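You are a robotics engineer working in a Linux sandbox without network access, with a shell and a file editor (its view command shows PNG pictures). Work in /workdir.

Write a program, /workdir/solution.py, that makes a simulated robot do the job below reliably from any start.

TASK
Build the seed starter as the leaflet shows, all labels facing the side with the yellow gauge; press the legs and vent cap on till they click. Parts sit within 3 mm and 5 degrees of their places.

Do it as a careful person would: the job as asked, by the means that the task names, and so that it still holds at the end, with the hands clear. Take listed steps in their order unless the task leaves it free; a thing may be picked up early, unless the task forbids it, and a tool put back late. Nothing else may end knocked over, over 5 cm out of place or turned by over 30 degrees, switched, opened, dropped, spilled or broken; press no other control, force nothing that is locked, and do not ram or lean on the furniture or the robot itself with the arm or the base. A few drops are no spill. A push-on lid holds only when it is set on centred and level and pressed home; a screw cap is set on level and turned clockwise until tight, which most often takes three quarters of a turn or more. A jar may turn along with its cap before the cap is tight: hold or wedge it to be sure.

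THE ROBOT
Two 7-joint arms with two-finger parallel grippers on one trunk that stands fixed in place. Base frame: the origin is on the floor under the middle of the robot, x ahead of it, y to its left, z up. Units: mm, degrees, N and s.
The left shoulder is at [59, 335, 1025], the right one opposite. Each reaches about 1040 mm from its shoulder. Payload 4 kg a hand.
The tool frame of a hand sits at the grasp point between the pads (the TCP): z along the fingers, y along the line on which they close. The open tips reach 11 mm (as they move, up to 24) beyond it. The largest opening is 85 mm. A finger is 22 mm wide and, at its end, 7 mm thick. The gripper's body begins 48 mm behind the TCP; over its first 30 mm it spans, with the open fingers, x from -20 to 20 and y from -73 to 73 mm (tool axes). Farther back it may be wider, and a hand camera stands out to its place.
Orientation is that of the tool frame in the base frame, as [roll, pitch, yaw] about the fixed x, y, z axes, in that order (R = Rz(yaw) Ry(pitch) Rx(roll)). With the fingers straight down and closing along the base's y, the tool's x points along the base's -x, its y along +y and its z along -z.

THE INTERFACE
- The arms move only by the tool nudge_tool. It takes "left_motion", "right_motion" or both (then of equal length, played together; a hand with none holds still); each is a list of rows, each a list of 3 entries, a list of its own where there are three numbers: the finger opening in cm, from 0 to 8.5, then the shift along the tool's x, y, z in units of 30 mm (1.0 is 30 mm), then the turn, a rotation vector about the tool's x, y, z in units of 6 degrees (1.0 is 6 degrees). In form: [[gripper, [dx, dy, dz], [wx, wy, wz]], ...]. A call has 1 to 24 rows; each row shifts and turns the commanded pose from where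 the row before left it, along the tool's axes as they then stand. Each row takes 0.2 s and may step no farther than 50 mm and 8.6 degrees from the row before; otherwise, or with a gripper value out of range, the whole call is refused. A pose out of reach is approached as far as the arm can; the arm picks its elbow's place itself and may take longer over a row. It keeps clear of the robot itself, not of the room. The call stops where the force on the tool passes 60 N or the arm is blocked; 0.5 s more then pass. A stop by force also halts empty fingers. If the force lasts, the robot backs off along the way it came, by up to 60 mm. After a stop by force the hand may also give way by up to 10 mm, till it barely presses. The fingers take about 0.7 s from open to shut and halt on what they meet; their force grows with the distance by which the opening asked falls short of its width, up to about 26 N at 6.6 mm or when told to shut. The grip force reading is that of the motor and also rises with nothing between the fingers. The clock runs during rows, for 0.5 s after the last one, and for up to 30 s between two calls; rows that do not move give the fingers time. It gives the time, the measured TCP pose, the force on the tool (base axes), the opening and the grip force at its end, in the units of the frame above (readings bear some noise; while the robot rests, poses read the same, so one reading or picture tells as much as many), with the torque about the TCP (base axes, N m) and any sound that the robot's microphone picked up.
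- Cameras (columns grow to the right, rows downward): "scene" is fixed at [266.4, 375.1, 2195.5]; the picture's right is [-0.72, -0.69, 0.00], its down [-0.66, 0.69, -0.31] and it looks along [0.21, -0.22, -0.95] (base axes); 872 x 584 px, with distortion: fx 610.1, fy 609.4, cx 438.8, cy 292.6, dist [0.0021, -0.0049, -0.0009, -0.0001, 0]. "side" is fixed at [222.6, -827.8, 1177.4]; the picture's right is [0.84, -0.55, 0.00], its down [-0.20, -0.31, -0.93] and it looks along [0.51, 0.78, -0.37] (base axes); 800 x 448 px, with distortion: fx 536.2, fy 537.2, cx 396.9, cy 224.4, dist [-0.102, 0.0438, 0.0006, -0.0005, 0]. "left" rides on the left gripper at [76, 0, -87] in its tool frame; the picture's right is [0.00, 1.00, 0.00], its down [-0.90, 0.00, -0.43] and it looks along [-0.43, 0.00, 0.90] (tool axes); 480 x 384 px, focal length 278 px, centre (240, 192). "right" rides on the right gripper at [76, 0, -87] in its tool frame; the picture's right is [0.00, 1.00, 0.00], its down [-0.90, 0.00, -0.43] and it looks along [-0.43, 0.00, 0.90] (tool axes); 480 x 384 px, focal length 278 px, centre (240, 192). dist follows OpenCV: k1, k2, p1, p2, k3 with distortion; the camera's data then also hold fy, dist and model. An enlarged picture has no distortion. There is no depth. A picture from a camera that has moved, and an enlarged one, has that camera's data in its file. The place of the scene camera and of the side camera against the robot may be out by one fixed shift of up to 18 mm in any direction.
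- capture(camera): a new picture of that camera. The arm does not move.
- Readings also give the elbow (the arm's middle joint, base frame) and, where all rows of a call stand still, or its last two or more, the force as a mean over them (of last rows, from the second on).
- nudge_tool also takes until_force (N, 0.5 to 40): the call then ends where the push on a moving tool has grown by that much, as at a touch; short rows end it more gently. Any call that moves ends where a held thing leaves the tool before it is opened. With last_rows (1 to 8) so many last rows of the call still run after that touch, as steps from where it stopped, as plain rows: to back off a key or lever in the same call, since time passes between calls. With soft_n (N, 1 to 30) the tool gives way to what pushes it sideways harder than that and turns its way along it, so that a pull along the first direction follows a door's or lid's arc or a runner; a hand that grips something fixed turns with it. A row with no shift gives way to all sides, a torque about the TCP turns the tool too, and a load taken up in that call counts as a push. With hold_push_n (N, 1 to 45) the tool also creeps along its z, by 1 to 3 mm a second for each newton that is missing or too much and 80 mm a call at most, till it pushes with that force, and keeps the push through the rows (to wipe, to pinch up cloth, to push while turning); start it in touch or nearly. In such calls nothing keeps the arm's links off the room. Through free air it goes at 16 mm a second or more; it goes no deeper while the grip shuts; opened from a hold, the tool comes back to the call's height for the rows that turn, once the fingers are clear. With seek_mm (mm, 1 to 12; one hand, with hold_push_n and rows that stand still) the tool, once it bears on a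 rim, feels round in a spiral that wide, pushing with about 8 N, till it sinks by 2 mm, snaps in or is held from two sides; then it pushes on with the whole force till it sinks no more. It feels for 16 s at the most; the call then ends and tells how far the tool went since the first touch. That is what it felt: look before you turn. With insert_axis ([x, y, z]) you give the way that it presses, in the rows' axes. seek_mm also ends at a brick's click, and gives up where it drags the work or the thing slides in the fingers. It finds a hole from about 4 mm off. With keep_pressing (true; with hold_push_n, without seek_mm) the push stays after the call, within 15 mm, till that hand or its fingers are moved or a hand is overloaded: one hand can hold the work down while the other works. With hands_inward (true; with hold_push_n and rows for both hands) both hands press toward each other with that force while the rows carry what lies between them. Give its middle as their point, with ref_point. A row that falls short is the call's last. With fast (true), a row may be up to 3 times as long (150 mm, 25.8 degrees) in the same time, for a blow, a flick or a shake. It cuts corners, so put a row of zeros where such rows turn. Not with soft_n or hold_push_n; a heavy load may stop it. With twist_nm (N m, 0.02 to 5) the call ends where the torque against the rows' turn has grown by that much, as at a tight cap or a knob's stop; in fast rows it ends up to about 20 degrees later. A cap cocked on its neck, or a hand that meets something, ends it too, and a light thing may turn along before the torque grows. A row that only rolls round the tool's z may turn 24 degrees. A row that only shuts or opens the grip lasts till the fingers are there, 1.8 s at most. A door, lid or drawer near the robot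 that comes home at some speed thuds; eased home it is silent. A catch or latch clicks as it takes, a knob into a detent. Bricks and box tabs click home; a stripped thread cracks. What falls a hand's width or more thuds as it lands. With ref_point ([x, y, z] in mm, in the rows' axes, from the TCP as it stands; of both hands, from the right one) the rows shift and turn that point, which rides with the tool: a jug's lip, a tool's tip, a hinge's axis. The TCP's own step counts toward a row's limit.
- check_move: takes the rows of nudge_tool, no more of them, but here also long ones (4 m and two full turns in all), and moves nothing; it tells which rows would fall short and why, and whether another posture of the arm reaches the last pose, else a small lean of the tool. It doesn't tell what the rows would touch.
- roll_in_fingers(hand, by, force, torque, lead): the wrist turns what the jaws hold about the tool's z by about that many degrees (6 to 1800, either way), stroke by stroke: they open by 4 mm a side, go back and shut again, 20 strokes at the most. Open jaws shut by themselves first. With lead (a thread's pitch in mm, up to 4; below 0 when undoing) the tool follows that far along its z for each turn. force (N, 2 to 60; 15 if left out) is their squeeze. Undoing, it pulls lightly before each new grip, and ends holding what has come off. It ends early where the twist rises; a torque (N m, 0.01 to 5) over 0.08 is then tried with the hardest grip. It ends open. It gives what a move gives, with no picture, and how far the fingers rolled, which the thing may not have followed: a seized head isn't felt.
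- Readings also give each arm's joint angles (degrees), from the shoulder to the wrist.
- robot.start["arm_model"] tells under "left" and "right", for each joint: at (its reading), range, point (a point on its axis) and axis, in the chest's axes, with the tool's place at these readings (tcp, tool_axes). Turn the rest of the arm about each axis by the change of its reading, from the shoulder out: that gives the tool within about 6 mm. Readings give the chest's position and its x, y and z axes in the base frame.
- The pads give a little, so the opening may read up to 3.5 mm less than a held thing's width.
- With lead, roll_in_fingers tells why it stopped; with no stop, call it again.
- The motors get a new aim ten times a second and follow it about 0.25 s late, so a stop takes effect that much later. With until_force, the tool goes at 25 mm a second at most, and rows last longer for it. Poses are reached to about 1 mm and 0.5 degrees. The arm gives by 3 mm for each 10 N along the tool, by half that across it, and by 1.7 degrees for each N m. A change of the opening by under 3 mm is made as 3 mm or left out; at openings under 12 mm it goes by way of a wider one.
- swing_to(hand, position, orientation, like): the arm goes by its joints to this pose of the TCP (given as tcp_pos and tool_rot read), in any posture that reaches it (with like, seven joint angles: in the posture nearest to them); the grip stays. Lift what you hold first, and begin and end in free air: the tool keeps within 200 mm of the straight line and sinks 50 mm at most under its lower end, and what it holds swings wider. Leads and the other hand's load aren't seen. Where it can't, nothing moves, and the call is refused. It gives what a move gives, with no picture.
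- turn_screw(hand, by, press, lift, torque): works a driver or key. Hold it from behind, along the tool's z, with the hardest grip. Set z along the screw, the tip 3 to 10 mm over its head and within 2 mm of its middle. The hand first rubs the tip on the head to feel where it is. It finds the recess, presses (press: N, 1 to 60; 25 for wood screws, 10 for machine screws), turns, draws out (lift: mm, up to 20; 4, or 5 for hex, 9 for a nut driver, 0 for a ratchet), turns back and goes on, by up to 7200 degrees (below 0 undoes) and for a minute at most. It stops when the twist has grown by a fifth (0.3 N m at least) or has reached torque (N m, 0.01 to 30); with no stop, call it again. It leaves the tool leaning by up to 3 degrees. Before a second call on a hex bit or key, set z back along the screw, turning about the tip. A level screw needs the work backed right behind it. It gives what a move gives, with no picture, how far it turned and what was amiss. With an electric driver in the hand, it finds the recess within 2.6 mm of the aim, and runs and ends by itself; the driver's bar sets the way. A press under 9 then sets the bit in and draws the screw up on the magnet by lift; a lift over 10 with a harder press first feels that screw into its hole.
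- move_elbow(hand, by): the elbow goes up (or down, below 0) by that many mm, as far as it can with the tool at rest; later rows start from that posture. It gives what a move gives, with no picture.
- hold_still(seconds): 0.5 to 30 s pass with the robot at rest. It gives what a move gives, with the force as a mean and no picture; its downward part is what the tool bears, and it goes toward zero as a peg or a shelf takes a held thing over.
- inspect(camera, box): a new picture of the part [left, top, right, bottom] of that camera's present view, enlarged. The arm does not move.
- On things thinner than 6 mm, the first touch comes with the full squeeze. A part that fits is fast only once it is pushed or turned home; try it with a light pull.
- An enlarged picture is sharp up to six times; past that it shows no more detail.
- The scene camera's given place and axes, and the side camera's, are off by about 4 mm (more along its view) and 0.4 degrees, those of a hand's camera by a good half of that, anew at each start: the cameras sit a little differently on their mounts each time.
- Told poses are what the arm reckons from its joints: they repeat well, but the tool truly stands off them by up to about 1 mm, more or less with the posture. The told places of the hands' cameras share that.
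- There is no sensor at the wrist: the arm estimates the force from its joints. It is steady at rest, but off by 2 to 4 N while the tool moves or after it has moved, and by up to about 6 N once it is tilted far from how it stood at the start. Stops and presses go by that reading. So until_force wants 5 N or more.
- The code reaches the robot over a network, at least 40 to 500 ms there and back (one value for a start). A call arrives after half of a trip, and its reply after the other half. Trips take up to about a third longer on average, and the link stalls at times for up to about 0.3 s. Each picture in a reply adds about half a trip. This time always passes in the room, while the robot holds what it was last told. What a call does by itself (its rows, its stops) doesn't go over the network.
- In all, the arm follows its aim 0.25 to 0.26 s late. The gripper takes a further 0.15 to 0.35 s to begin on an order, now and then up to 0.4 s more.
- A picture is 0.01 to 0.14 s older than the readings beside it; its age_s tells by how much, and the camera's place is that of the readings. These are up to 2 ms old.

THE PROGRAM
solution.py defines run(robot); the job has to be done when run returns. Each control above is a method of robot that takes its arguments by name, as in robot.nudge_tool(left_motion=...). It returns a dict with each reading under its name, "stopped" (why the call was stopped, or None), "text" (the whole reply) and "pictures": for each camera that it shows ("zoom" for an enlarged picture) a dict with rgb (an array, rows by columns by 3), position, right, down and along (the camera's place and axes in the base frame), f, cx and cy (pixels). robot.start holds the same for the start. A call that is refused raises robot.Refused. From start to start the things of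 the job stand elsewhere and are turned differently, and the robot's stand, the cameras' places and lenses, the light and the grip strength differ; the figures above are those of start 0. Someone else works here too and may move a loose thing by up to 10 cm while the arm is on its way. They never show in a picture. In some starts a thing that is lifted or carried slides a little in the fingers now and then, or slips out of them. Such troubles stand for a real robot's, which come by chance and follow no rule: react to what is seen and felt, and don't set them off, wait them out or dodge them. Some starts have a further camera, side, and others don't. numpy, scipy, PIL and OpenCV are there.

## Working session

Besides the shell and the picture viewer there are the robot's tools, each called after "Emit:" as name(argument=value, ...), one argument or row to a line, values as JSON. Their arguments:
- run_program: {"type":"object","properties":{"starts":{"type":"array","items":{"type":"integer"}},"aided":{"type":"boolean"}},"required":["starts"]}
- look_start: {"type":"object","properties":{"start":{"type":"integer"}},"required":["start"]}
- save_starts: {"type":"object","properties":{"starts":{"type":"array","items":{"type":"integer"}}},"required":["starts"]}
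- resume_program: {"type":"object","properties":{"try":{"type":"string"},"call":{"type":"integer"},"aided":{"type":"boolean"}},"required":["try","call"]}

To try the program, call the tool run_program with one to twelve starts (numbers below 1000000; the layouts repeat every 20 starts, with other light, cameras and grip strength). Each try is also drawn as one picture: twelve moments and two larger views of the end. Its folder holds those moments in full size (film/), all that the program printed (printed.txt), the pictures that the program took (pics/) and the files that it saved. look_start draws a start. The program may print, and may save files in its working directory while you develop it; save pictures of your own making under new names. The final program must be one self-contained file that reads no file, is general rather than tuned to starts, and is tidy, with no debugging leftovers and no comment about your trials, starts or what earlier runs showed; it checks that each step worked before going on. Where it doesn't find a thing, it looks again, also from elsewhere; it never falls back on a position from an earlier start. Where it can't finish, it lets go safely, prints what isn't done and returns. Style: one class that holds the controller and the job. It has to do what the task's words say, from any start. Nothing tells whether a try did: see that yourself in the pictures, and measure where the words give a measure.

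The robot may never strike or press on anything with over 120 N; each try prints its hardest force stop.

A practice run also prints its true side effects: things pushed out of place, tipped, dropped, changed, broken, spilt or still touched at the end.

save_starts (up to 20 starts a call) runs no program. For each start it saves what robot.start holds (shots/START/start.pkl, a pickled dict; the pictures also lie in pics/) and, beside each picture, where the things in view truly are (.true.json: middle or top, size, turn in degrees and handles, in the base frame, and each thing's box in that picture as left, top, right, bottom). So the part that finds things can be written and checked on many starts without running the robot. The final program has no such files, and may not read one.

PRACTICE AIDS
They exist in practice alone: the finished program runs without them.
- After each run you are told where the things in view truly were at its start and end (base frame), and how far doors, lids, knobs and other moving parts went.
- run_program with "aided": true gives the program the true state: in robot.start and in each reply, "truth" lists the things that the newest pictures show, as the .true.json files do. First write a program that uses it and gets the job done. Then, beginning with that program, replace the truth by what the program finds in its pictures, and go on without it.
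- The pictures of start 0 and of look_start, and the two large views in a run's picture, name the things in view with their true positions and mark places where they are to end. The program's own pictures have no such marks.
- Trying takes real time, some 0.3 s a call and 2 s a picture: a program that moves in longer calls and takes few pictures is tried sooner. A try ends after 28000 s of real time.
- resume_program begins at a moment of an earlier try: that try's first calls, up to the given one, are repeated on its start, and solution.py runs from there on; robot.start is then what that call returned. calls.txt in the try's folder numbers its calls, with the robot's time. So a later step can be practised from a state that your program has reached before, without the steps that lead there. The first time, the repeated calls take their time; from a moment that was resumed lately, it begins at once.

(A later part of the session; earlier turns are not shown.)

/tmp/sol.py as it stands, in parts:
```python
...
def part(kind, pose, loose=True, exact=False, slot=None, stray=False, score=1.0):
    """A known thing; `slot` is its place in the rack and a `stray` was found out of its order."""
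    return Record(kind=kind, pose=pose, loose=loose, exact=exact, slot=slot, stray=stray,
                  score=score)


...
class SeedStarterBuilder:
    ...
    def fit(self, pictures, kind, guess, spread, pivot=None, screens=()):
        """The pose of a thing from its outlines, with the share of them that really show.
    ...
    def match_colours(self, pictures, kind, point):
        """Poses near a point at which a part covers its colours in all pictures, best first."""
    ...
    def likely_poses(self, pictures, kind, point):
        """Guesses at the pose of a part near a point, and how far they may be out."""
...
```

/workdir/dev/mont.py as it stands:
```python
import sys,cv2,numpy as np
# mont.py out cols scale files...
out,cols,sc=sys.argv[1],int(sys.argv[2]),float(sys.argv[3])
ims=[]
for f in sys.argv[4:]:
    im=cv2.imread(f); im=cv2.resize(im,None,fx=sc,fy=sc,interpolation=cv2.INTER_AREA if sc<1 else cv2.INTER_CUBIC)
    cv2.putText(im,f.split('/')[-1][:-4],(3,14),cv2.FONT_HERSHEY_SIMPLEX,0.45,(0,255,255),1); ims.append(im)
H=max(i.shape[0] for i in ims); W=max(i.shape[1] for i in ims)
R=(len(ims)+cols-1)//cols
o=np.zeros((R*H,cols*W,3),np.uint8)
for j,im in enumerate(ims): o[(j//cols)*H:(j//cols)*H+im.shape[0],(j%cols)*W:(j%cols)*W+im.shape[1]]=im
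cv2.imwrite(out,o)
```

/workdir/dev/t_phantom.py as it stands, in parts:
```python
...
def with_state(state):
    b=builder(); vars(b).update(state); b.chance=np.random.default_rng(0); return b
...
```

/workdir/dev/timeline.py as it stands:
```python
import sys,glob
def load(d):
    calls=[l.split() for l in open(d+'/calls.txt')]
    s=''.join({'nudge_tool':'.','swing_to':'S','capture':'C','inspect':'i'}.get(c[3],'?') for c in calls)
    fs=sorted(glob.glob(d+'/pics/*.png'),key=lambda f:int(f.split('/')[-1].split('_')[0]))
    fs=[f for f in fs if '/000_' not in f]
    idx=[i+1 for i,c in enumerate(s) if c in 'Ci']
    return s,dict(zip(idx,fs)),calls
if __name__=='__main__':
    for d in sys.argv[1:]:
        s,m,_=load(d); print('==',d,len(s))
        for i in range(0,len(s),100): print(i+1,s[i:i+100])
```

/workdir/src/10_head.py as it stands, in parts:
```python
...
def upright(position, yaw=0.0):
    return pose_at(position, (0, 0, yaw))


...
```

```bash
cd /workdir && cat src/45_survey.py
```

```text
    def recognise(self, pictures, kind, spot):
        """A thing of this kind at a spot of the table, with the score of its outlines."""
        x, y, yaw = spot
        if kind == "leg":
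            guesses = [lying((x, y, self.table + 8), yaw + turn, 50) for turn in (90, -90)]
        else:
            guesses = [upright((x, y, self.table + (13 if kind == "deck" else 0)), yaw)]
        pose, score = max((self.fit(pictures, kind, guess, spread_of(kind)) for guess in guesses),
                          key=lambda found: found[1])
        if kind == "pot":
            pose = self.along_slot(pictures, pose)
        return part(kind, pose, score=score)

    def along_slot(self, pictures, pose):
        """A pot's pose, turned so that its dark slot lies along its y axis."""
        line = np.c_[np.zeros(8), [-9, -8, -7, -6, 6, 7, 8, 9], np.full(8, 57.0)]

        def lightness(turned):
            points = carried(turned, line)
            return sum(np.log(self.sample(picture, self.project(picture, points)[0][None])
                              + 8).mean() for picture in pictures
                       if self.in_sight(picture, carried(pose, [(0, 0, 57)]))[0])
        return min((pose, pose @ upright((0, 0, 0), 90)), key=lightness)

    def holes_on_top(self, pictures, pose):
        """A cap's pose, overturned if its holes show on its foot or are missing from its top."""
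        height = SHAPES["cap"].height
        other = overturned(pose, height)

        def speckle(face):
            points, total = carried(face, ring(10, height)), 0
            for picture in pictures:
                facing = unit(picture.pose[:3, 3] - points[0]) @ face[:3, 2]
                light = np.log(self.sample(picture, self.project(picture, points)[0][None]) + 8)
                if facing > 0.3 and self.in_sight(picture, points).all():
                    total += facing * (abs(np.diff(light[0, :, 1])).mean() - 0.2)
            return total
        return max((pose, other), key=speckle)

    def standing(self):
        """All known things that are in no hand."""
        held = [load.thing for load in self.load.values() if load]
        return [thing for thing in self.things if not any(thing is each for each in held)]

    def screens(self, thing):
        """What may hide a thing from a camera; of the dome only the chimney does."""
        return [(other.pose, SHAPES[other.kind].boxes[-1 if other.kind == "dome" else 0:])
                for other in self.things
                if other is not thing and np.linalg.norm(other.pose - thing.pose) < 300]

    def views(self, hands, point, distance):
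        """Hands with poses and their strain, clear of all things, that look at a point."""
        distance += self.summit() - self.table - CHIMNEY_TOP
        tools = np.array([tool_pose(point, heading, lean) @ pose_at(
            -carried(CAMERA_MOUNT, (0, -0.15 * distance, distance)))
            for heading in range(-180, 180, 15) for lean in (0, 12, 25, 38, 50)])
        return [(hand, tool, cost) for hand in hands
                for cost, tool in zip(self.strain(hand, tools), tools)
                if cost < 3 and self.aloft(hand, tool)[2, 3] < tool[2, 3] + 5]

    def look_from(self, hand, tool, points):
        """Takes an empty hand to a pose and gives its picture of some points."""
        self.give_way(hand)
        self.grip[hand] = 85.0
        self.travel(hand, tool)
        return self.close_up(hand, points, 0)

    def sight_tray(self, hand):
        """Pictures of the tray from several sides, each with the pegs and their pixels."""
        arm = azimuth(self.tray.pose[:3, 3] - self.shoulder[hand])
        pegs = np.array([(x, y, 13.6) for x, y in PEG_PLACES])
        sightings = []
        for turn, lean in ((0, 25), (-55, 25), (-100, 0), (55, 25), (100, 0)):
            guess = self.tray.pose
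            options = self.views([hand], guess[:3, 3], 285)
            self.require(options, "reaching over the tray")
            _, tool, _ = min(options, key=lambda option: option[2] + (
                (self.heading(hand, option[1]) - arm - turn) / 15) ** 2
                + ((180 - tilt_of(option[1]) - lean) / 20) ** 2)
            picture = self.look_from(hand, tool, carried(guess, ring(250, 0)))
            spots = self.spot([picture], np.tile(guess[:2, 3], 2) + (-200, -240, 200, 240),
                              ["tray"])["tray"]
            if not spots:
                continue
            pose = self.recognise([picture], "tray", spots[0]).pose
            pose, score = self.fit([picture], "tray", pose, (2, 2, 5, 0.4, 0.4, 1))
            if pose[:3, 0] @ guess[:3, 0] < 0:
                pose = pose @ upright((0, 0, 0), 180)
            if score > 0.6:
                self.tray.pose = upright(pose[:3, 3], turn_of(pose)[2])
                seen = pegs[self.in_sight(picture, carried(pose, pegs))]
                sightings.append((picture, seen, self.project(picture, carried(pose, seen))[0]))
        self.require(len(sightings) > 2, "finding the tray")
        self.note_white([each[0] for each in sightings])
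        return sightings

    def sight_pads(self, pictures):
        """A hand camera's view of its own pads, with points on them and their pixels."""
        views = [Record(**{**vars(picture), "pose": CAMERA_MOUNT, "told": CAMERA_MOUNT,
                           "screens": [(np.eye(4), SHAPES["pads"].boxes)]}) for picture in pictures]
        pose, score = self.fit(views, "pads", np.eye(4), (2.5, 2.5, 2.5, 0.2, 0.2, 0.4), np.eye(4))
        self.require(score > 0.4, "seeing the fingers")
        points = np.array(list(product((-10, 10), (-43, 43), [7])))
        return views[0], points, self.project(views[0], carried(pose, points))[0]

    def calibrate(self):
        """Finds the tray's pose, the table's height and how each hand's camera sits."""
        trays = {hand: self.sight_tray(hand) for hand in HANDS}
        pads = [self.sight_pads([each[0] for each in trays[hand]]) for hand in HANDS]

        def miss(picture, points, pixels):
            picture.pose = picture.told @ self.camera_error[picture.camera]
            return self.project(picture, points)[0] - pixels

        def misses(values):
            self.table = values[2]
            self.tray.pose = upright(values[:3], values[3])
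            errors = values[4:].reshape(2, 2, 3)
            self.camera_error.update(zip(HANDS, (pose_at(*error) for error in errors)))
            found = [errors / [[2.3], [0.25]]] + [miss(*each) / 0.4 for each in pads]
            for picture, pegs, pixels in trays["left"] + trays["right"]:
                # The arm's own error shifts a whole picture, which tells less than its shape.
                off = miss(picture, carried(self.tray.pose, pegs), pixels)
                found.append((off - 0.7 * off.mean(0)) / 0.5)
            return np.concatenate([each.ravel() for each in found])
        first = np.r_[self.tray.pose[:3, 3], turn_of(self.tray.pose)[2], np.zeros(12)]
        misses(least_squares(misses, first, loss="soft_l1").x)

    def gauge_side(self, pictures, tray):
        """The tray's pose, turned so that the yellow gauge lies towards its -x."""
        def yellowness(pose):
            middle = carried(pose, (-100, 0, 0))
            view = self.top_view(pictures, np.tile(middle[:2], 2) + (-25, -25, 25, 25),
                                 self.table + 25)
            return np.nansum(np.maximum(view[..., 1] - view[..., 2] - 0.6, 0))
        return max((tray, tray @ upright((0, 0, 0), 180)), key=yellowness)

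    def bench(self):
        """The part of the table that the job takes up."""
        return np.tile(self.tray.pose[:2, 3], 2) + (-260, -660, 400, 660)

    def scene_pictures(self):
        """The scene camera's view of the bench in enlarged pieces."""
        for hand in HANDS:
            self.park(hand)
        whole = self.capture("scene")
        area = self.bench()
        grid = np.array([(x, y, self.table) for x in np.linspace(*area[::2], 12)
                         for y in np.linspace(*area[1::2], 24)])
        pixels, depth = self.project(whole, grid[self.in_sight(whole, grid)])
        size = np.array(whole.rgb.shape[1::-1])
        tile = size * min(whole.focal[0] / np.median(depth), 1.0)
        low, high = np.maximum(pixels.min(0) - 8, 0), np.minimum(pixels.max(0) + 8, size)
        counts = np.maximum(np.ceil((high - low - tile) / (0.92 * tile)), 0).astype(int) + 1
        corners = [np.minimum(corner, size - tile)
                   for corner in product(*map(np.linspace, low, high - tile, counts))]
        return [self.enlarge("scene", corner, corner + tile) for corner in corners
                if ((pixels > corner) & (pixels < corner + tile)).all(1).sum() > 2]

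    def find_tray(self):
        """Locates the tray and makes all three cameras agree about it."""
        for hand in HANDS:
            self.park(hand)
        whole = self.capture("scene")
        area = (250, -500, 1050, 500)
        spots = self.spot([whole], area, ["tray"])["tray"]
        for point in product((550, 750), (-150, 150), [self.table]):
            spots = spots or self.spot(self.look_round(point, 300, 1), area, ["tray"])["tray"]
        self.require(spots, "finding the tray")
        seen = upright((*spots[0][:2], self.table), wrapped(2 * spots[0][2]) / 2)
        self.tray = part("tray", seen, loose=False)
        self.things = [self.tray]
        self.calibrate()
        for hand in HANDS:
            self.park(hand)
        pixels, _ = self.project(whole, carried(seen, oblong(140, 180, 0)))
        close = [self.enlarge("scene", np.maximum(pixels.min(0), 0), pixels.max(0))]
        for spread in ((7, 7, 12, 0.3, 0.3, 3), (1, 1, 8, 0.2, 0.2, 0.5)):
            seen, _ = self.fit(close, "tray", seen, spread)
        self.camera_error["scene"] = self.tray.pose @ inverse(seen)
        close[0].pose = self.camera_error["scene"] @ close[0].told
        self.tray.pose = self.gauge_side(close, self.tray.pose)
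        self.note_white(close)

    def note_white(self, pictures):
        """Notes how the table round the tray shows in a camera, as a standard for colours."""
        area = np.tile(self.tray.pose[:2, 3], 2) + (-190, -280, 150, 280)
        self.white[pictures[0].camera] = self.table_colour(
            self.top_view(pictures, area, self.table))

    def has_room(self, thing):
        """Whether a thing's core is clear of all other known things."""
        corners = SHAPES[thing.kind].corners.reshape(-1, 3)
        core = 0.5 * (corners + corners.mean(0))
        return self.gap(carried(thing.pose, [*core, core.mean(0)]), self.standing()).min() > 0

    def take_stock(self, pictures, area, kinds):
        """Adds the loose things that the pictures show and that are not known yet."""
        for kind, spots in self.spot(pictures, area, kinds).items():
            missing = self.missing(kind)
            found = [self.recognise(pictures, kind, spot) for spot in spots if missing]
            for thing in sorted(found, key=lambda thing: -thing.score):
                if missing and thing.score > SIGHTS[kind].sure and self.has_room(thing):
                    self.things.append(thing)
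                    missing -= 1

    def missing(self, kind):
        return COUNTS[kind] - sum(thing.kind == kind for thing in self.things)

    def forget(self, thing):
        """Takes a thing off the list, and with the rack the labels in it."""
        self.things = [other for other in self.things
                       if other is not thing and not (thing.kind == "rack" and other.slot)]
        self.trail[thing.kind] = thing

    def survey(self):
        """Finds the loose things with the scene camera and forgets those that are gone."""
        pictures = self.scene_pictures()
        for thing in self.standing():
            if thing.loose and thing.kind in SIGHTS and not thing.stray:
                pose, score = self.fit(pictures, thing.kind, thing.pose, spread_of(thing.kind),
                                       screens=self.screens(thing))
                if score < SIGHTS[thing.kind].sure:
                    self.forget(thing)
                elif np.linalg.norm(pose - thing.pose) > 2.2 * spread_of(thing.kind)[0]:
                    thing.pose, thing.exact = pose, False
        self.take_stock(pictures, self.bench(), [kind for kind in SIGHTS if kind != "tray"])
        return pictures

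    def read_rack(self):
        """Looks at the rack and notes which label stands in which of its slots."""
        if self.missing("rack"):
            return
        rack = self.loose("rack")[0]

        def awkwardness(tool, cost):
            slant = np.degrees(np.arcsin((tool @ CAMERA_MOUNT)[:3, 2] @ rack.pose[:3, 0]))
            return cost + ((abs(slant) - 30) / 8) ** 2 + 4 * (tool[:3, 1] @ rack.pose[:3, 0]) ** 2
        options = self.views(HANDS, carried(rack.pose, (0, 0, 50)), 270)
        if not options:
            return
        hand, tool, _ = min(options, key=lambda option: awkwardness(*option[1:]))
        picture = self.look_from(hand, tool, carried(rack.pose, skin([box(33, 126, 0, 95)], 500)))
        if not self.refit(picture, rack, (5, 7, 0.5, 0.2, 0.2, 2)):
            self.forget(rack)
            return
        self.things = [thing for thing in self.things if not thing.slot]
        self.fill_rack(rack)
        for place in RACK_PLACES:
            foot = rack.pose @ pose_at((0, place, RACK_FLOOR))
            face = carried(foot, list(product([0], (-7, -6, 6, 7), (50, 60, 70))))
            red, green, blue = np.median(np.log(self.sample(
                picture, self.project(picture, face)[0][None]) + 8)[0], axis=0)
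            tints = red - green - 0.5, green - blue - 0.55, blue - red - 0.2
            kind = LABEL_ORDER[np.argmax(tints)]
            _, score = self.fit([picture], kind, foot, (1.5, 2, 0.5, 1, 2, 2),
                                screens=[(rack.pose, SHAPES["rack"].boxes)])
            if score > 0.5 and self.missing(kind) and self.gap(
                    carried(foot, [(0, 0, 60)]), self.standing())[0] > 8:
                self.things.append(part(kind, foot, exact=True, slot=place))

    def fill_rack(self, rack):
        """Labels in the rack go by their slots, since they lean till they are gripped."""
        rack.pose = upright((*middle_of(rack)[:2], self.table),
                            wrapped(2 * azimuth(rack.pose[:3, 0])) / 2)
        for label in self.things:
            if label.slot:
                label.pose = rack.pose @ pose_at((0, label.slot, RACK_FLOOR))
```

```bash
cd /workdir && grep -n "DROPPED\|IDENT\|FAIL\|GAVE\|HEARD\|> pick\|read_rack" runs/039_start13/log.txt | cut -c1-190 | sed -n 1,110p
```

```text
47:> read_rack @43 t=80
56:  > pick leg[557.7 -110.9 748.9 | yaw 117.9 tilt 89.9] plan(left cost 0.8 lean 0 w 16 play 16 drop 0.0) [765.0 -32.0 745.0 | yaw -0.1 tilt 0.0] @47 t=94
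94:    HEARD snap @81
101:  > pick leg[533.5 -43.2 749.1 | yaw 51.7 tilt 90.1] plan(right cost 1.5 lean 0 w 16 play 16 drop 0.0) [765.2 172.0 745.0 | yaw -0.1 tilt 0.0] @87 t=178
108:    FAIL gripping the leg
119:    IDENT leg @106 ('[538.1 -98.9 749.3 | yaw 55.5 tilt 88.2]', 0.98)
120:  > pick leg[538.1 -98.9 749.3 | yaw 55.5 tilt 88.2] plan(right cost 1.5 lean 0 w 16 play 16 drop 0.0) [765.2 172.0 745.0 | yaw -0.1 tilt 0.0] @106 t=215
138:    HEARD snap @136
145:  > pick leg[567.4 68.1 749.2 | yaw -159.6 tilt 89.9] plan(left cost 5.6 lean 10 w 50 play 16 drop 0 ASIDE) [665.0 -31.8 745.0 | yaw -0.1 tilt 0.0] @141 t=280
160:  > pick leg[725.1 70.1 753.0 | yaw 180.0 tilt 90.0] plan(left cost 1.4 lean 10 w 16 play 16 drop 0.0) [665.0 -31.8 745.0 | yaw -0.1 tilt 0.0] @155 t=325
195:    HEARD snap @187
203:  > pick leg[522.9 -216.9 749.0 | yaw -95.8 tilt 90.0] plan(left cost 6.3 lean 20 w 50 play 16 drop 0 ASIDE) [665.2 172.2 745.0 | yaw -0.1 tilt 0.0] @192 t=398
217:  > pick leg[712.7 141.8 753.0 | yaw -120.0 tilt 90.0] plan(left cost 1.9 lean 0 w 16 play 16 drop 0.0) [665.2 172.2 745.0 | yaw -0.1 tilt 0.0] @212 t=453
252:    HEARD snap @242
259:  > pick deck[873.5 -329.9 744.7 | yaw 48.7 tilt 2.7] plan(right cost 1.0 lean 38 w 24 play 16 drop 0) [716.3 71.0 785.0 | yaw -0.1 tilt 0.0] @247 t=520
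267:    DROPPED deck 0.46 [755.3 -153.5 848.2 | yaw 110.9 tilt 2.0] @258
269:    FAIL carrying the deck
279:    IDENT deck @271 ('[771.9 -162.0 771.8 | yaw 112.5 tilt 172.4]', 0.86)
280:  FAIL finding a deck that can be taken
311:  > pick deck[773.2 -165.4 751.0 | yaw 112.6 tilt 8.4] plan(right cost 1.4 lean 30 w 24 play 16 drop 0) [716.3 71.0 785.0 | yaw -0.1 tilt 0.0] @282 t=577
333:  > pick pot[646.7 278.1 739.7 | yaw 109.1 tilt 0.2] plan(left cost 1.7 lean 10 w 50 play 16 drop 0) [751.9 130.5 745.0 | yaw -0.1 tilt 0.0] @305 t=622
352:  > pick pot[563.1 149.1 740.2 | yaw 27.0 tilt 0.7] plan(left cost 3.9 lean 20 w 50 play 16 drop 0) [751.5 70.0 745.0 | yaw -0.3 tilt 0.0] @328 t=665
386:  > pick pot[772.5 289.4 740.0 | yaw 103.0 tilt 0.6] plan(left cost 4.8 lean 30 w 50 play 16 drop 10) [751.4 10.2 745.0 | yaw -0.0 tilt 0.0] @347 t=697
421:  > pick pot[548.5 364.5 740.3 | yaw -1.5 tilt 0.1] plan(left cost 1.6 lean 0 w 50 play 16 drop 0) [679.5 129.7 745.0 | yaw -0.2 tilt 0.0] @364 t=728
439:  > pick pot[633.6 464.3 740.5 | yaw 94.5 tilt 1.1] plan(left cost 1.6 lean 10 w 50 play 16 drop 0) [679.4 70.0 745.0 | yaw -0.1 tilt 0.0] @385 t=762
474:  > pick pot[561.4 559.6 740.0 | yaw 130.1 tilt 0.6] plan(left cost 1.8 lean 10 w 50 play 16 drop 0) [679.2 9.7 745.0 | yaw -0.1 tilt 0.0] @408 t=799
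508:  > pick red label[642.4 -197.4 747.0 | yaw 1.2 tilt 0.0] plan(left cost 3.9 lean 30 w 18 play 5 drop 0) [752.4 130.3 773.0 | yaw -0.4 tilt 0.0] @432 t=840
528:  > pick yellow label[639.6 -159.7 747.0 | yaw 1.1 tilt 0.0] plan(left cost 1.8 lean 38 w 2.2 play 16 drop 0) [751.1 69.6 773.0 | yaw -0.0 tilt 0.0] @451 t=873
531:    FAIL finding the yellow label at its place
540:    IDENT yellow label @467 None
545:    IDENT yellow label @478 None
573:  > read_rack @487 t=955
581:  > pick yellow label[642.0 -236.2 747.0 | yaw 1.9 tilt 0.0] plan(left cost 2.0 lean 38 w 2.2 play 16 drop 0) [751.1 69.6 773.0 | yaw -0.0 tilt 0.0] @490 t=966
584:    FAIL finding the yellow label at its place
593:    IDENT yellow label @510 None
598:    IDENT yellow label @517 None
625:  > read_rack @526 t=1046
633:  > pick yellow label[641.9 -235.9 747.0 | yaw 1.9 tilt 0.0] plan(left cost 2.0 lean 38 w 2.2 play 16 drop 0) [751.1 69.6 773.0 | yaw -0.0 tilt 0.0] @530 t=1057
636:    FAIL finding the yellow label at its place
645:    IDENT yellow label @550 None
650:    IDENT yellow label @558 None
656:    IDENT yellow label @568 None
683:  > read_rack @577 t=1163
691:  > pick yellow label[642.1 -235.9 747.0 | yaw 1.9 tilt 0.0] plan(left cost 2.0 lean 38 w 2.2 play 16 drop 0) [751.1 69.6 773.0 | yaw -0.0 tilt 0.0] @581 t=1175
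711:    FAIL seeing the yellow label on its seat
720:    IDENT yellow label @613 None
726:    IDENT yellow label @623 None
753:  > read_rack @632 t=1276
761:  > pick yellow label[642.0 -236.1 747.0 | yaw 1.9 tilt 0.0] plan(left cost 2.0 lean 38 w 2.2 play 16 drop 0) [751.0 69.7 773.0 | yaw -0.0 tilt 0.0] @635 t=1286
768:    FAIL gripping the yellow label
778:    IDENT yellow label @662 None
783:    IDENT yellow label @670 None
810:  > read_rack @679 t=1380
818:  > pick yellow label[642.0 -235.8 747.0 | yaw 1.9 tilt 0.0] plan(left cost 4.7 lean 38 w 18 play 5 drop 0) [751.0 69.7 773.0 | yaw -0.0 tilt 0.0] @683 t=1391
825:    FAIL gripping the yellow label
835:    IDENT yellow label @707 None
840:    IDENT yellow label @715 None
867:  > read_rack @724 t=1478
875:  > pick yellow label[642.0 -235.8 747.0 | yaw 1.9 tilt 0.0] plan(right cost 6.1 lean 45 w 2.2 play 16 drop 0) [751.0 69.7 773.0 | yaw -0.0 tilt 0.0] @728 t=1489
882:    FAIL gripping the yellow label
892:    IDENT yellow label @751 None
899:    IDENT yellow label @762 ('[629.6 -229.4 767.0 | yaw 91.5 tilt 89.2]', 0.7)
926:  > read_rack @771 t=1584
934:  > pick yellow label[644.4 -311.7 747.0 | yaw 1.9 tilt 0.0] plan(right cost 6.1 lean 45 w 2.2 play 16 drop 0) [751.0 69.7 773.0 | yaw -0.0 tilt 0.0] @775 t=1596
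993:      FAIL finding room
1006:    IDENT yellow label @839 ('[752.8 70.2 802.2 | yaw 0.3 tilt 1.1]', 0.97)
1007:  > pick yellow label[752.8 70.2 802.2 | yaw 0.3 tilt 1.1] plan(left cost 1.8 lean 20 w 18 play 16 drop 0) [752.9 69.1 773.0 | yaw -0.2 tilt 0.0] @839 t=1696
1052:      FAIL finding room
1065:    IDENT yellow label @897 ('[751.6 69.2 803.7 | yaw -0.0 tilt 2.5]', 0.94)
1066:  > pick yellow label[751.6 69.2 803.7 | yaw -0.0 tilt 2.5] plan(left cost 1.8 lean 20 w 18 play 16 drop 0) [752.9 69.6 773.0 | yaw -0.1 tilt 0.0] @897 t=1787
1112:      FAIL finding room
1125:    IDENT yellow label @957 ('[751.7 68.6 803.4 | yaw -179.7 tilt 2.3]', 1.0)
1126:  > pick yellow label[751.7 68.6 803.4 | yaw -179.7 tilt 2.3] plan(left cost 1.8 lean 20 w 18 play 16 drop 0) [753.5 70.0 773.0 | yaw -0.1 tilt 0.0] @957 t=1882
1172:      FAIL finding room
1185:    IDENT yellow label @1016 ('[750.8 69.8 802.7 | yaw 0.2 tilt 2.4]', 1.0)
1186:  > pick yellow label[750.8 69.8 802.7 | yaw 0.2 tilt 2.4] plan(left cost 1.8 lean 20 w 18 play 16 drop 0) [753.0 70.6 773.0 | yaw -0.1 tilt 0.0] @1016 t=1978
1232:      FAIL finding room
1238:GAVE UP yellow label fitting the yellow label in
```

```bash
cd /workdir && sed -n 526,600p runs/039_start13/log.txt | grep -v "^      " | cut -c1-170; sed -n 47,55p runs/039_start13/log.txt | cut -c1-170; sed -n 691,712p runs/039_start13/log.txt | cut -c1-170
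```

```text
    > tick_off red label[752.8 129.1 773.4 | yaw -0.2 tilt 1.9] red label[751.2 130.0 773.0 | yaw -0.1 tilt 0.0] @451 t=873
> install yellow label[751.1 70.0 773.0 | yaw -0.1 tilt 0.0] @451 t=873
  > pick yellow label[639.6 -159.7 747.0 | yaw 1.1 tilt 0.0] plan(left cost 1.8 lean 38 w 2.2 play 16 drop 0) [751.1 69.6 773.0 | yaw -0.0 tilt 0.0] @451 t=873
    f213 rack 0.68 [641.2 -254.5 741.0 | yaw 1.8 tilt 0.0] d [-0.2  0.2 -0. ] [-0.   0.   0.7]
    f214 yellow label 0.33 [635.6 -159.9 747.0 | yaw 0.8 tilt 1.4] d [-1.7 -0.4  0. ] [ 0.1  1.4 -1. ]
    FAIL finding the yellow label at its place
  > recover @454 t=879
  < recover False
  > look_round [ 638.29 -159.56  761.02] 200 1 @455 t=880
  < look_round (rec)
  > examine yellow label [ 628.67 -164.76  771.01] @457 t=882
    > look_round [ 628.67 -164.76  771.01] 80.30 3 @457 t=882
    < look_round (rec,rec,rec)
    > identify (rec,rec,rec) yellow label [ 628.67 -164.76  771.01] @467 t=909
    IDENT yellow label @467 None
  > examine yellow label [ 629.83 -213.67  771.01] @467 t=909
    > look_round [ 629.83 -213.67  771.01] 80.30 3 @467 t=909
    < look_round (rec,rec,rec)
    > identify (rec,rec,rec) yellow label [ 629.83 -213.67  771.01] @478 t=945
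    IDENT yellow label @478 None
  > survey @478 t=945
  < survey <6>
  > read_rack @487 t=955
    f215 rack 0.69 [642.6 -255.2 740.1 | yaw 1.9 tilt 0.1] d [ 1.4 -0.6 -0.9] [-0.1  0.1  0.2]
    f216 blue label 1.00 [645.2 -349.7 747.1 | yaw 2.3 tilt 1.9] d [-1.9  0.3  0.1] [ 0.1 -1.9  0.3]
    f217 yellow label 1.00 [643.8 -311.7 747.0 | yaw 1.4 tilt 0.4] d [-1.1  0.3 -0. ] [ 0.1 -0.4 -0.6]
    f218 red label 0.91 [643.3 -274.0 747.2 | yaw 1.8 tilt 2.7] d [-1.9  0.2  0.1] [-0.1 -2.7 -0.1]
    f219 yellow label 0.56 [641.9 -233.0 747.0 | yaw 2.4 tilt 0.7] d [0.2 3.5 0. ] [-0.6  0.4  0.5]
    f220 yellow label 0.47 [641.1 -196.6 747.0 | yaw 1.5 tilt 0.2] d [0.4 1.6 0. ] [-0.1  0.1 -0.5]
    f221 yellow label 0.29 [634.4 -165.2 747.0 | yaw 3.6 tilt 3.8] d [-2.4 -4.8 -0.1] [-0.2  3.8  1.7]
  > pick yellow label[642.0 -236.2 747.0 | yaw 1.9 tilt 0.0] plan(left cost 2.0 lean 38 w 2.2 play 16 drop 0) [751.1 69.6 773.0 | yaw -0.0 tilt 0.0] @490 t=966
    f222 rack 0.62 [641.3 -254.3 741.2 | yaw 1.8 tilt 0.2] d [-1.3  0.9  0.2] [ 0.2  0.  -0.1]
    f223 yellow label 0.22 [642.3 -235.7 747.0 | yaw 1.8 tilt 0.7] d [ 2.1 -0.5  0. ] [ 0.2  0.7 -0. ]
    FAIL finding the yellow label at its place
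  > recover @497 t=984
  < recover False
  > look_round [ 640.69 -235.31  761.02] 200 1 @498 t=985
  < look_round (rec)
  > examine yellow label [ 629.88 -214.29  771.02] @500 t=988
    > look_round [ 629.88 -214.29  771.02] 80.30 3 @500 t=988
    < look_round (rec,rec,rec)
    > identify (rec,rec,rec) yellow label [ 629.88 -214.29  771.02] @510 t=1016
    IDENT yellow label @510 None
  > examine yellow label [ 628.88 -164.27  771.02] @510 t=1016
    > look_round [ 628.88 -164.27  771.02] 80.30 3 @510 t=1016
    < look_round (rec,rec,rec)
    > identify (rec,rec,rec) yellow label [ 628.88 -164.27  771.02] @517 t=1034
    IDENT yellow label @517 None
  > survey @517 t=1034
  < survey <6>
> read_rack @43 t=80
  f023 rack 0.67 [643.4 -254.1 740.0 | yaw 1.2 tilt 1.0] d [ 0.6 -4.1 -0.7] [ 0.   0.1 -0.2]
  f024 blue label 0.94 [645.2 -349.2 747.0 | yaw 0.9 tilt 1.8] d [ 0.9  0.1 -0. ] [ 0.1  1.8 -0.2]
  f025 yellow label 0.93 [644.8 -311.1 747.0 | yaw 1.3 tilt 1.4] d [ 1.   0.2 -0.1] [0.1 1.4 0.2]
  f026 red label 0.90 [644.5 -273.8 747.0 | yaw 1.2 tilt 0.7] d [ 1.1 -0.3 -0. ] [-0.2  0.7  0.1]
  f027 blue label 1.00 [643.3 -235.7 747.0 | yaw 1.7 tilt 1.1] d [ 0.9 -0.2 -0. ] [-0.1  1.1  0.5]
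  f028 red label 0.95 [642.1 -197.6 747.0 | yaw 1.6 tilt 1.2] d [ 0.5 -0.2 -0. ] [-0.1  1.2  0.4]
  f029 yellow label 0.98 [640.6 -160.1 747.0 | yaw 2.0 tilt 1.7] d [ 0.2 -0.5 -0. ] [-0.2  1.7  0.8]
> install leg[765.0 -32.0 745.0 | yaw -0.1 tilt 0.0] @47 t=94
  > pick yellow label[642.1 -235.9 747.0 | yaw 1.9 tilt 0.0] plan(left cost 2.0 lean 38 w 2.2 play 16 drop 0) [751.1 69.6 773.0 | yaw -0.0 tilt 0.0] @581 t=1175
    f240 rack 0.64 [641.6 -256.0 741.4 | yaw 1.8 tilt 0.0] d [-1.1 -1.1  0.4] [ 0.   0.  -0.1]
    f241 yellow label 0.50 [641.8 -237.5 747.0 | yaw 1.2 tilt 1.4] d [ 1.7 -0.6 -0. ] [ 0.2  1.4 -0.6]
    > feel_down left [640.7 -228.8 829.3 | yaw -88.2 tilt 142.0] 4 [0. 0. 1.] @590 t=1196
    < feel_down -0.27
      miss before [-1.05  0.37] after [0.95 0.77] rot [0.1  0.08 0.04] F [ 0.8 -0.5 -0.7] w 18.0
      held w 2.0 F [ 1.1 -1.9  0.1]
  < pick plan(left cost 2.0 lean 38 w 2.2 play 16 drop 0)
  > lower_load left yellow label[751.1 70.0 773.0 | yaw -0.1 tilt 0.0] [0.0 0.0 0.0 | yaw -0.0 tilt 0.0] 0 @593 t=1201
    > check_load left @595 t=1207
      f242 yellow label 0.00 [715.8 138.8 821.2 | yaw 0.1 tilt 0.1] d [0. 0. 0.] [-0.  0.  0.]
      f243 yellow label 0.00 [715.8 138.8 821.2 | yaw 0.1 tilt 0.1] d [0. 0. 0.] [-0.  0.  0.]
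      f244 yellow label 0.00 [715.8 138.8 821.2 | yaw 0.1 tilt 0.1] d [0. 0. 0.] [-0.  0.  0.]
    f245 pot 0.97 [751.0 69.6 745.4 | yaw -0.0 tilt 0.1] d [-0.1  0.   0.4] [-0.1 -0.   0. ]
    > feel_down left [751.0 78.6 850.1 | yaw -90.0 tilt 142.0] 2.50 @598 t=1209
    < feel_down 16.40
      miss before [-0.41 -0.21] after [0.49 0.09] rot [-0.3   0.16  0.09] F [ 0.8 -0.4  0.2] w 2.0
  > check_seat left yellow label[751.2 69.4 784.3 | yaw 0.0 tilt 0.4] yellow label[751.1 70.0 773.0 | yaw -0.1 tilt 0.0] @601 t=1215
    f246 yellow label 0.54 [750.9 70.2 773.1 | yaw 0.1 tilt 1.5] d [0.9 0.5 0.1] [-0.   1.5  0.1]
    f247 yellow label 0.02 [753.1 69.0 773.3 | yaw -0.1 tilt 1.8] d [ 3.3 -0.3  0.3] [-0.6  1.7 -0.1]
    FAIL seeing the yellow label on its seat
  > recover @603 t=1217
```

```bash
cd /workdir && python dev/mont.py /tmp/m1.png 3 1.0 runs/039_start13/f027.jpg runs/039_start13/f219.jpg runs/039_start13/f241.jpg runs/039_start13/f242.jpg runs/039_start13/f246.jpg runs/039_start13/f214.jpg
```

```text
(no output)
```

View /tmp/m1.png

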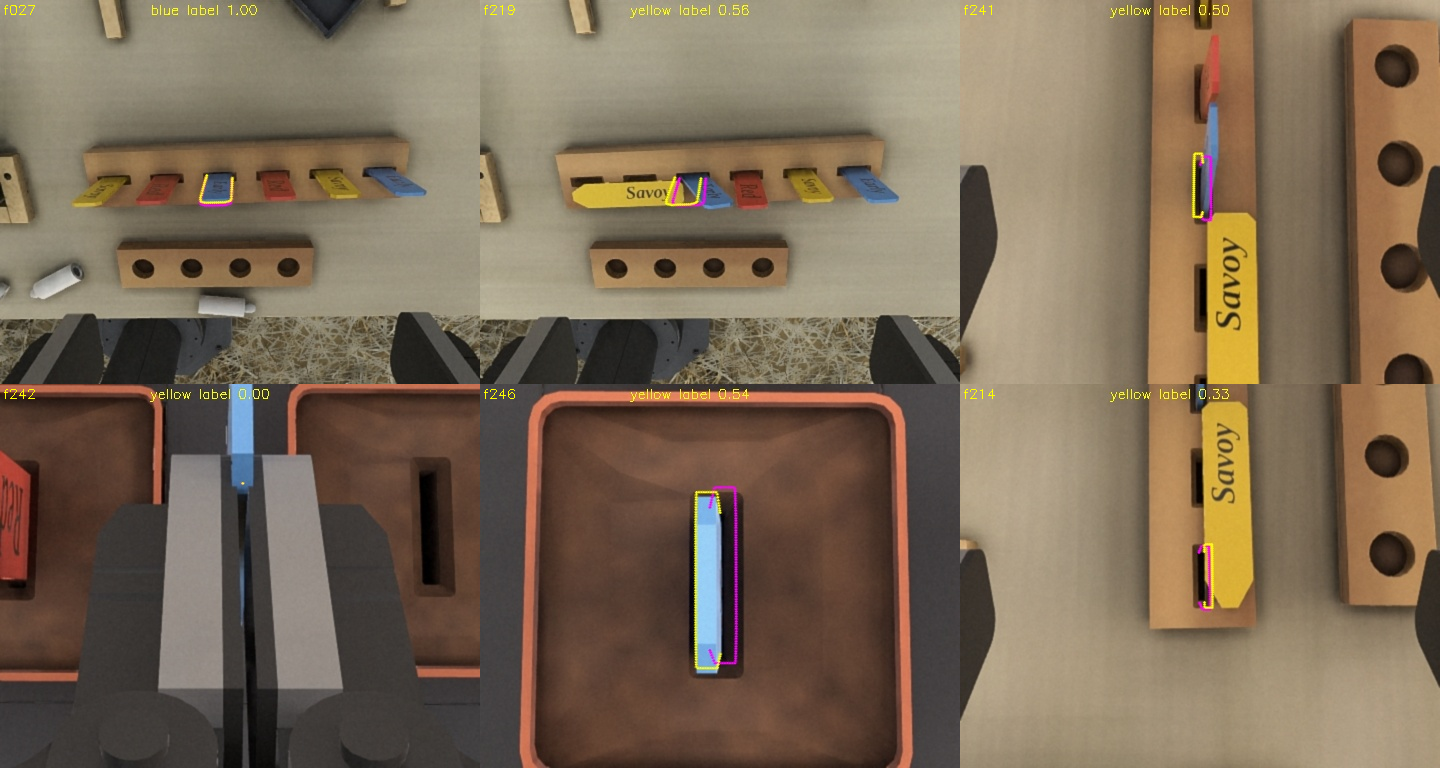

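```bash
cd /workdir && cat dev/env.py && cat > dev/t_id2.py <<'EOF'
from t_phantom import *
def loadid(f):
    d=pickle.load(open(f,'rb'))
    pics=[Record(**p) for p in d['pics']]
    for p in pics: p.rgb=p.rgb.astype(np.float32)
    return with_state(d['state']),pics,d['kind'],d['point']
def P(p): 
    return '%s z-axis %s x-axis %s'%(p[:3,3].round(1),p[:3,2].round(2),p[:3,0].round(2))
if __name__=='__main__':
  for f in sys.argv[1:]:
    b,pics,kind,pt=loadid(f)
    print(f,kind,pt.round())
    merit,poses=b.match_colours(pics,kind,pt)
    print('merit',merit)
    guesses,spread=b.likely_poses(pics,kind,pt)
    screens=b.screens(part(kind,upright(pt)))
    for g in guesses:
        pose,score=b.fit(pics,kind,g,spread,None,screens)
        print('  ',P(g),'->',P(pose),'%.2f'%score)
EOF
cd dev && python t_id2.py ../runs/039_start13/id467.pkl ../runs/039_start13/id478.pkl ../runs/039_start13/id510.pkl; python mont.py /tmp/m1.png 1 1.0 ../runs/039_start13/id467.jpg ../runs/039_start13/id478.jpg
```

```text
import sys,time,json,pickle,glob,os; sys.path.insert(0,'/workdir/dev'); import build
G=build.load(); globals().update({k:v for k,v in G.items() if k!='__name__'})
np.set_printoptions(suppress=True,precision=2,linewidth=200)
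def builder(s=0): return SeedStarterBuilder(Record(start=pickle.load(open(f'/workdir/shots/{s%20}/start.pkl','rb'))))
def loadfit(f):
    d=pickle.load(open(f,'rb')); p=Record(**d['pic']); p.rgb=p.rgb.astype(np.float32); d['pic']=p; return Record(**d)
def P(T): return '[%.1f %.1f %.1f | yaw %.1f tilt %.1f]' % (*T[:3, 3], azimuth(T[:3, 2]) if 45 < tilt_of(T) < 135 else azimuth(T[:3, 0]), tilt_of(T))
def back(pic,uv,z):
    r=pic.pose[:3,:3]@np.r_[(np.array(uv,float)-pic.centre)/pic.focal,1]; o=pic.pose[:3,3]; return o+r*(z-o[2])/r[2]
def overlay(b,pic,kind,poses,screens=(),sc=1):
    im=np.ascontiguousarray(pic.rgb[:,:,::-1].clip(0,255).astype(np.uint8)); im=cv2.resize(im,None,fx=sc,fy=sc,interpolation=cv2.INTER_CUBIC)
    for T,c in zip(poses,((0,255,255),(255,0,255),(0,255,0))):
        for u in b.project(pic,carried(T,b.outline(pic,kind,T,screens)[0]))[0]:
            u=(u+.5)*sc-.5; cv2.circle(im,(int(u[0]*16),int(u[1]*16)),12,c,-1,cv2.LINE_AA,4)
    return im
../runs/039_start13/id467.pkl yellow label [ 629. -165.  771.]
merit 1.5485435374711147
   [ 627.8 -148.7  767.2] z-axis [ 0.03 -1.   -0.03] x-axis [ 0.17  0.04 -0.98] -> [ 627.8 -148.7  767.2] z-axis [ 0.03 -1.   -0.03] x-axis [ 0.17  0.04 -0.98] 0.00
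   [ 630.5 -228.6  764.6] z-axis [-0.03  1.    0.03] x-axis [ 0.17  0.04 -0.98] -> [ 630.5 -228.6  764.6] z-axis [-0.03  1.    0.03] x-axis [ 0.17  0.04 -0.98] 0.00
   [ 627.8 -148.7  767.2] z-axis [ 0.03 -1.   -0.03] x-axis [ 0.   -0.03  1.  ] -> [ 627.8 -148.7  767.2] z-axis [ 0.03 -1.   -0.03] x-axis [ 0.   -0.03  1.  ] 0.00
   [ 630.5 -228.6  764.6] z-axis [-0.03  1.    0.03] x-axis [ 0.   -0.03  1.  ] -> [ 630.5 -228.6  764.6] z-axis [-0.03  1.    0.03] x-axis [ 0.   -0.03  1.  ] 0.00
../runs/039_start13/id478.pkl yellow label [ 630. -214.  771.]
merit 1.5969233265593927
   [ 628.4 -148.1  765.5] z-axis [ 0.02 -1.    0.01] x-axis [ 0.11 -0.01 -0.99] -> [ 628.4 -148.1  765.5] z-axis [ 0.02 -1.    0.01] x-axis [ 0.11 -0.01 -0.99] 0.00
   [ 629.9 -228.1  766.6] z-axis [-0.02  1.   -0.01] x-axis [ 0.11 -0.01 -0.99] -> [ 629.9 -228.1  766.6] z-axis [-0.02  1.   -0.01] x-axis [ 0.11 -0.01 -0.99] 0.00
   [ 628.4 -148.1  765.5] z-axis [ 0.02 -1.    0.01] x-axis [-0.    0.01  1.  ] -> [ 628.4 -148.1  765.5] z-axis [ 0.02 -1.    0.01] x-axis [-0.    0.01  1.  ] 0.00
   [ 629.9 -228.1  766.6] z-axis [-0.02  1.   -0.01] x-axis [-0.    0.01  1.  ] -> [ 629.9 -228.1  766.6] z-axis [-0.02  1.   -0.01] x-axis [-0.    0.01  1.  ] 0.00
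../runs/039_start13/id510.pkl yellow label [ 630. -214.  771.]
merit 1.5112620535868408
   [ 627.9 -149.6  767.4] z-axis [ 0.03 -1.    0.01] x-axis [-0.06 -0.02 -1.  ] -> [ 627.9 -149.6  767.4] z-axis [ 0.03 -1.    0.01] x-axis [-0.06 -0.02 -1.  ] 0.00
   [ 630.5 -229.5  768.5] z-axis [-0.03  1.   -0.01] x-axis [-0.06 -0.02 -1.  ] -> [ 630.5 -229.5  768.5] z-axis [-0.03  1.   -0.01] x-axis [-0.06 -0.02 -1.  ] 0.00
   [ 627.9 -149.6  767.4] z-axis [ 0.03 -1.    0.01] x-axis [-0.    0.01  1.  ] -> [ 627.9 -149.6  767.4] z-axis [ 0.03 -1.    0.01] x-axis [-0.    0.01  1.  ] 0.00
   [ 630.5 -229.5  768.5] z-axis [-0.03  1.   -0.01] x-axis [-0.    0.01  1.  ] -> [ 630.5 -229.5  768.5] z-axis [-0.03  1.   -0.01] x-axis [-0.    0.01  1.  ] 0.00
```

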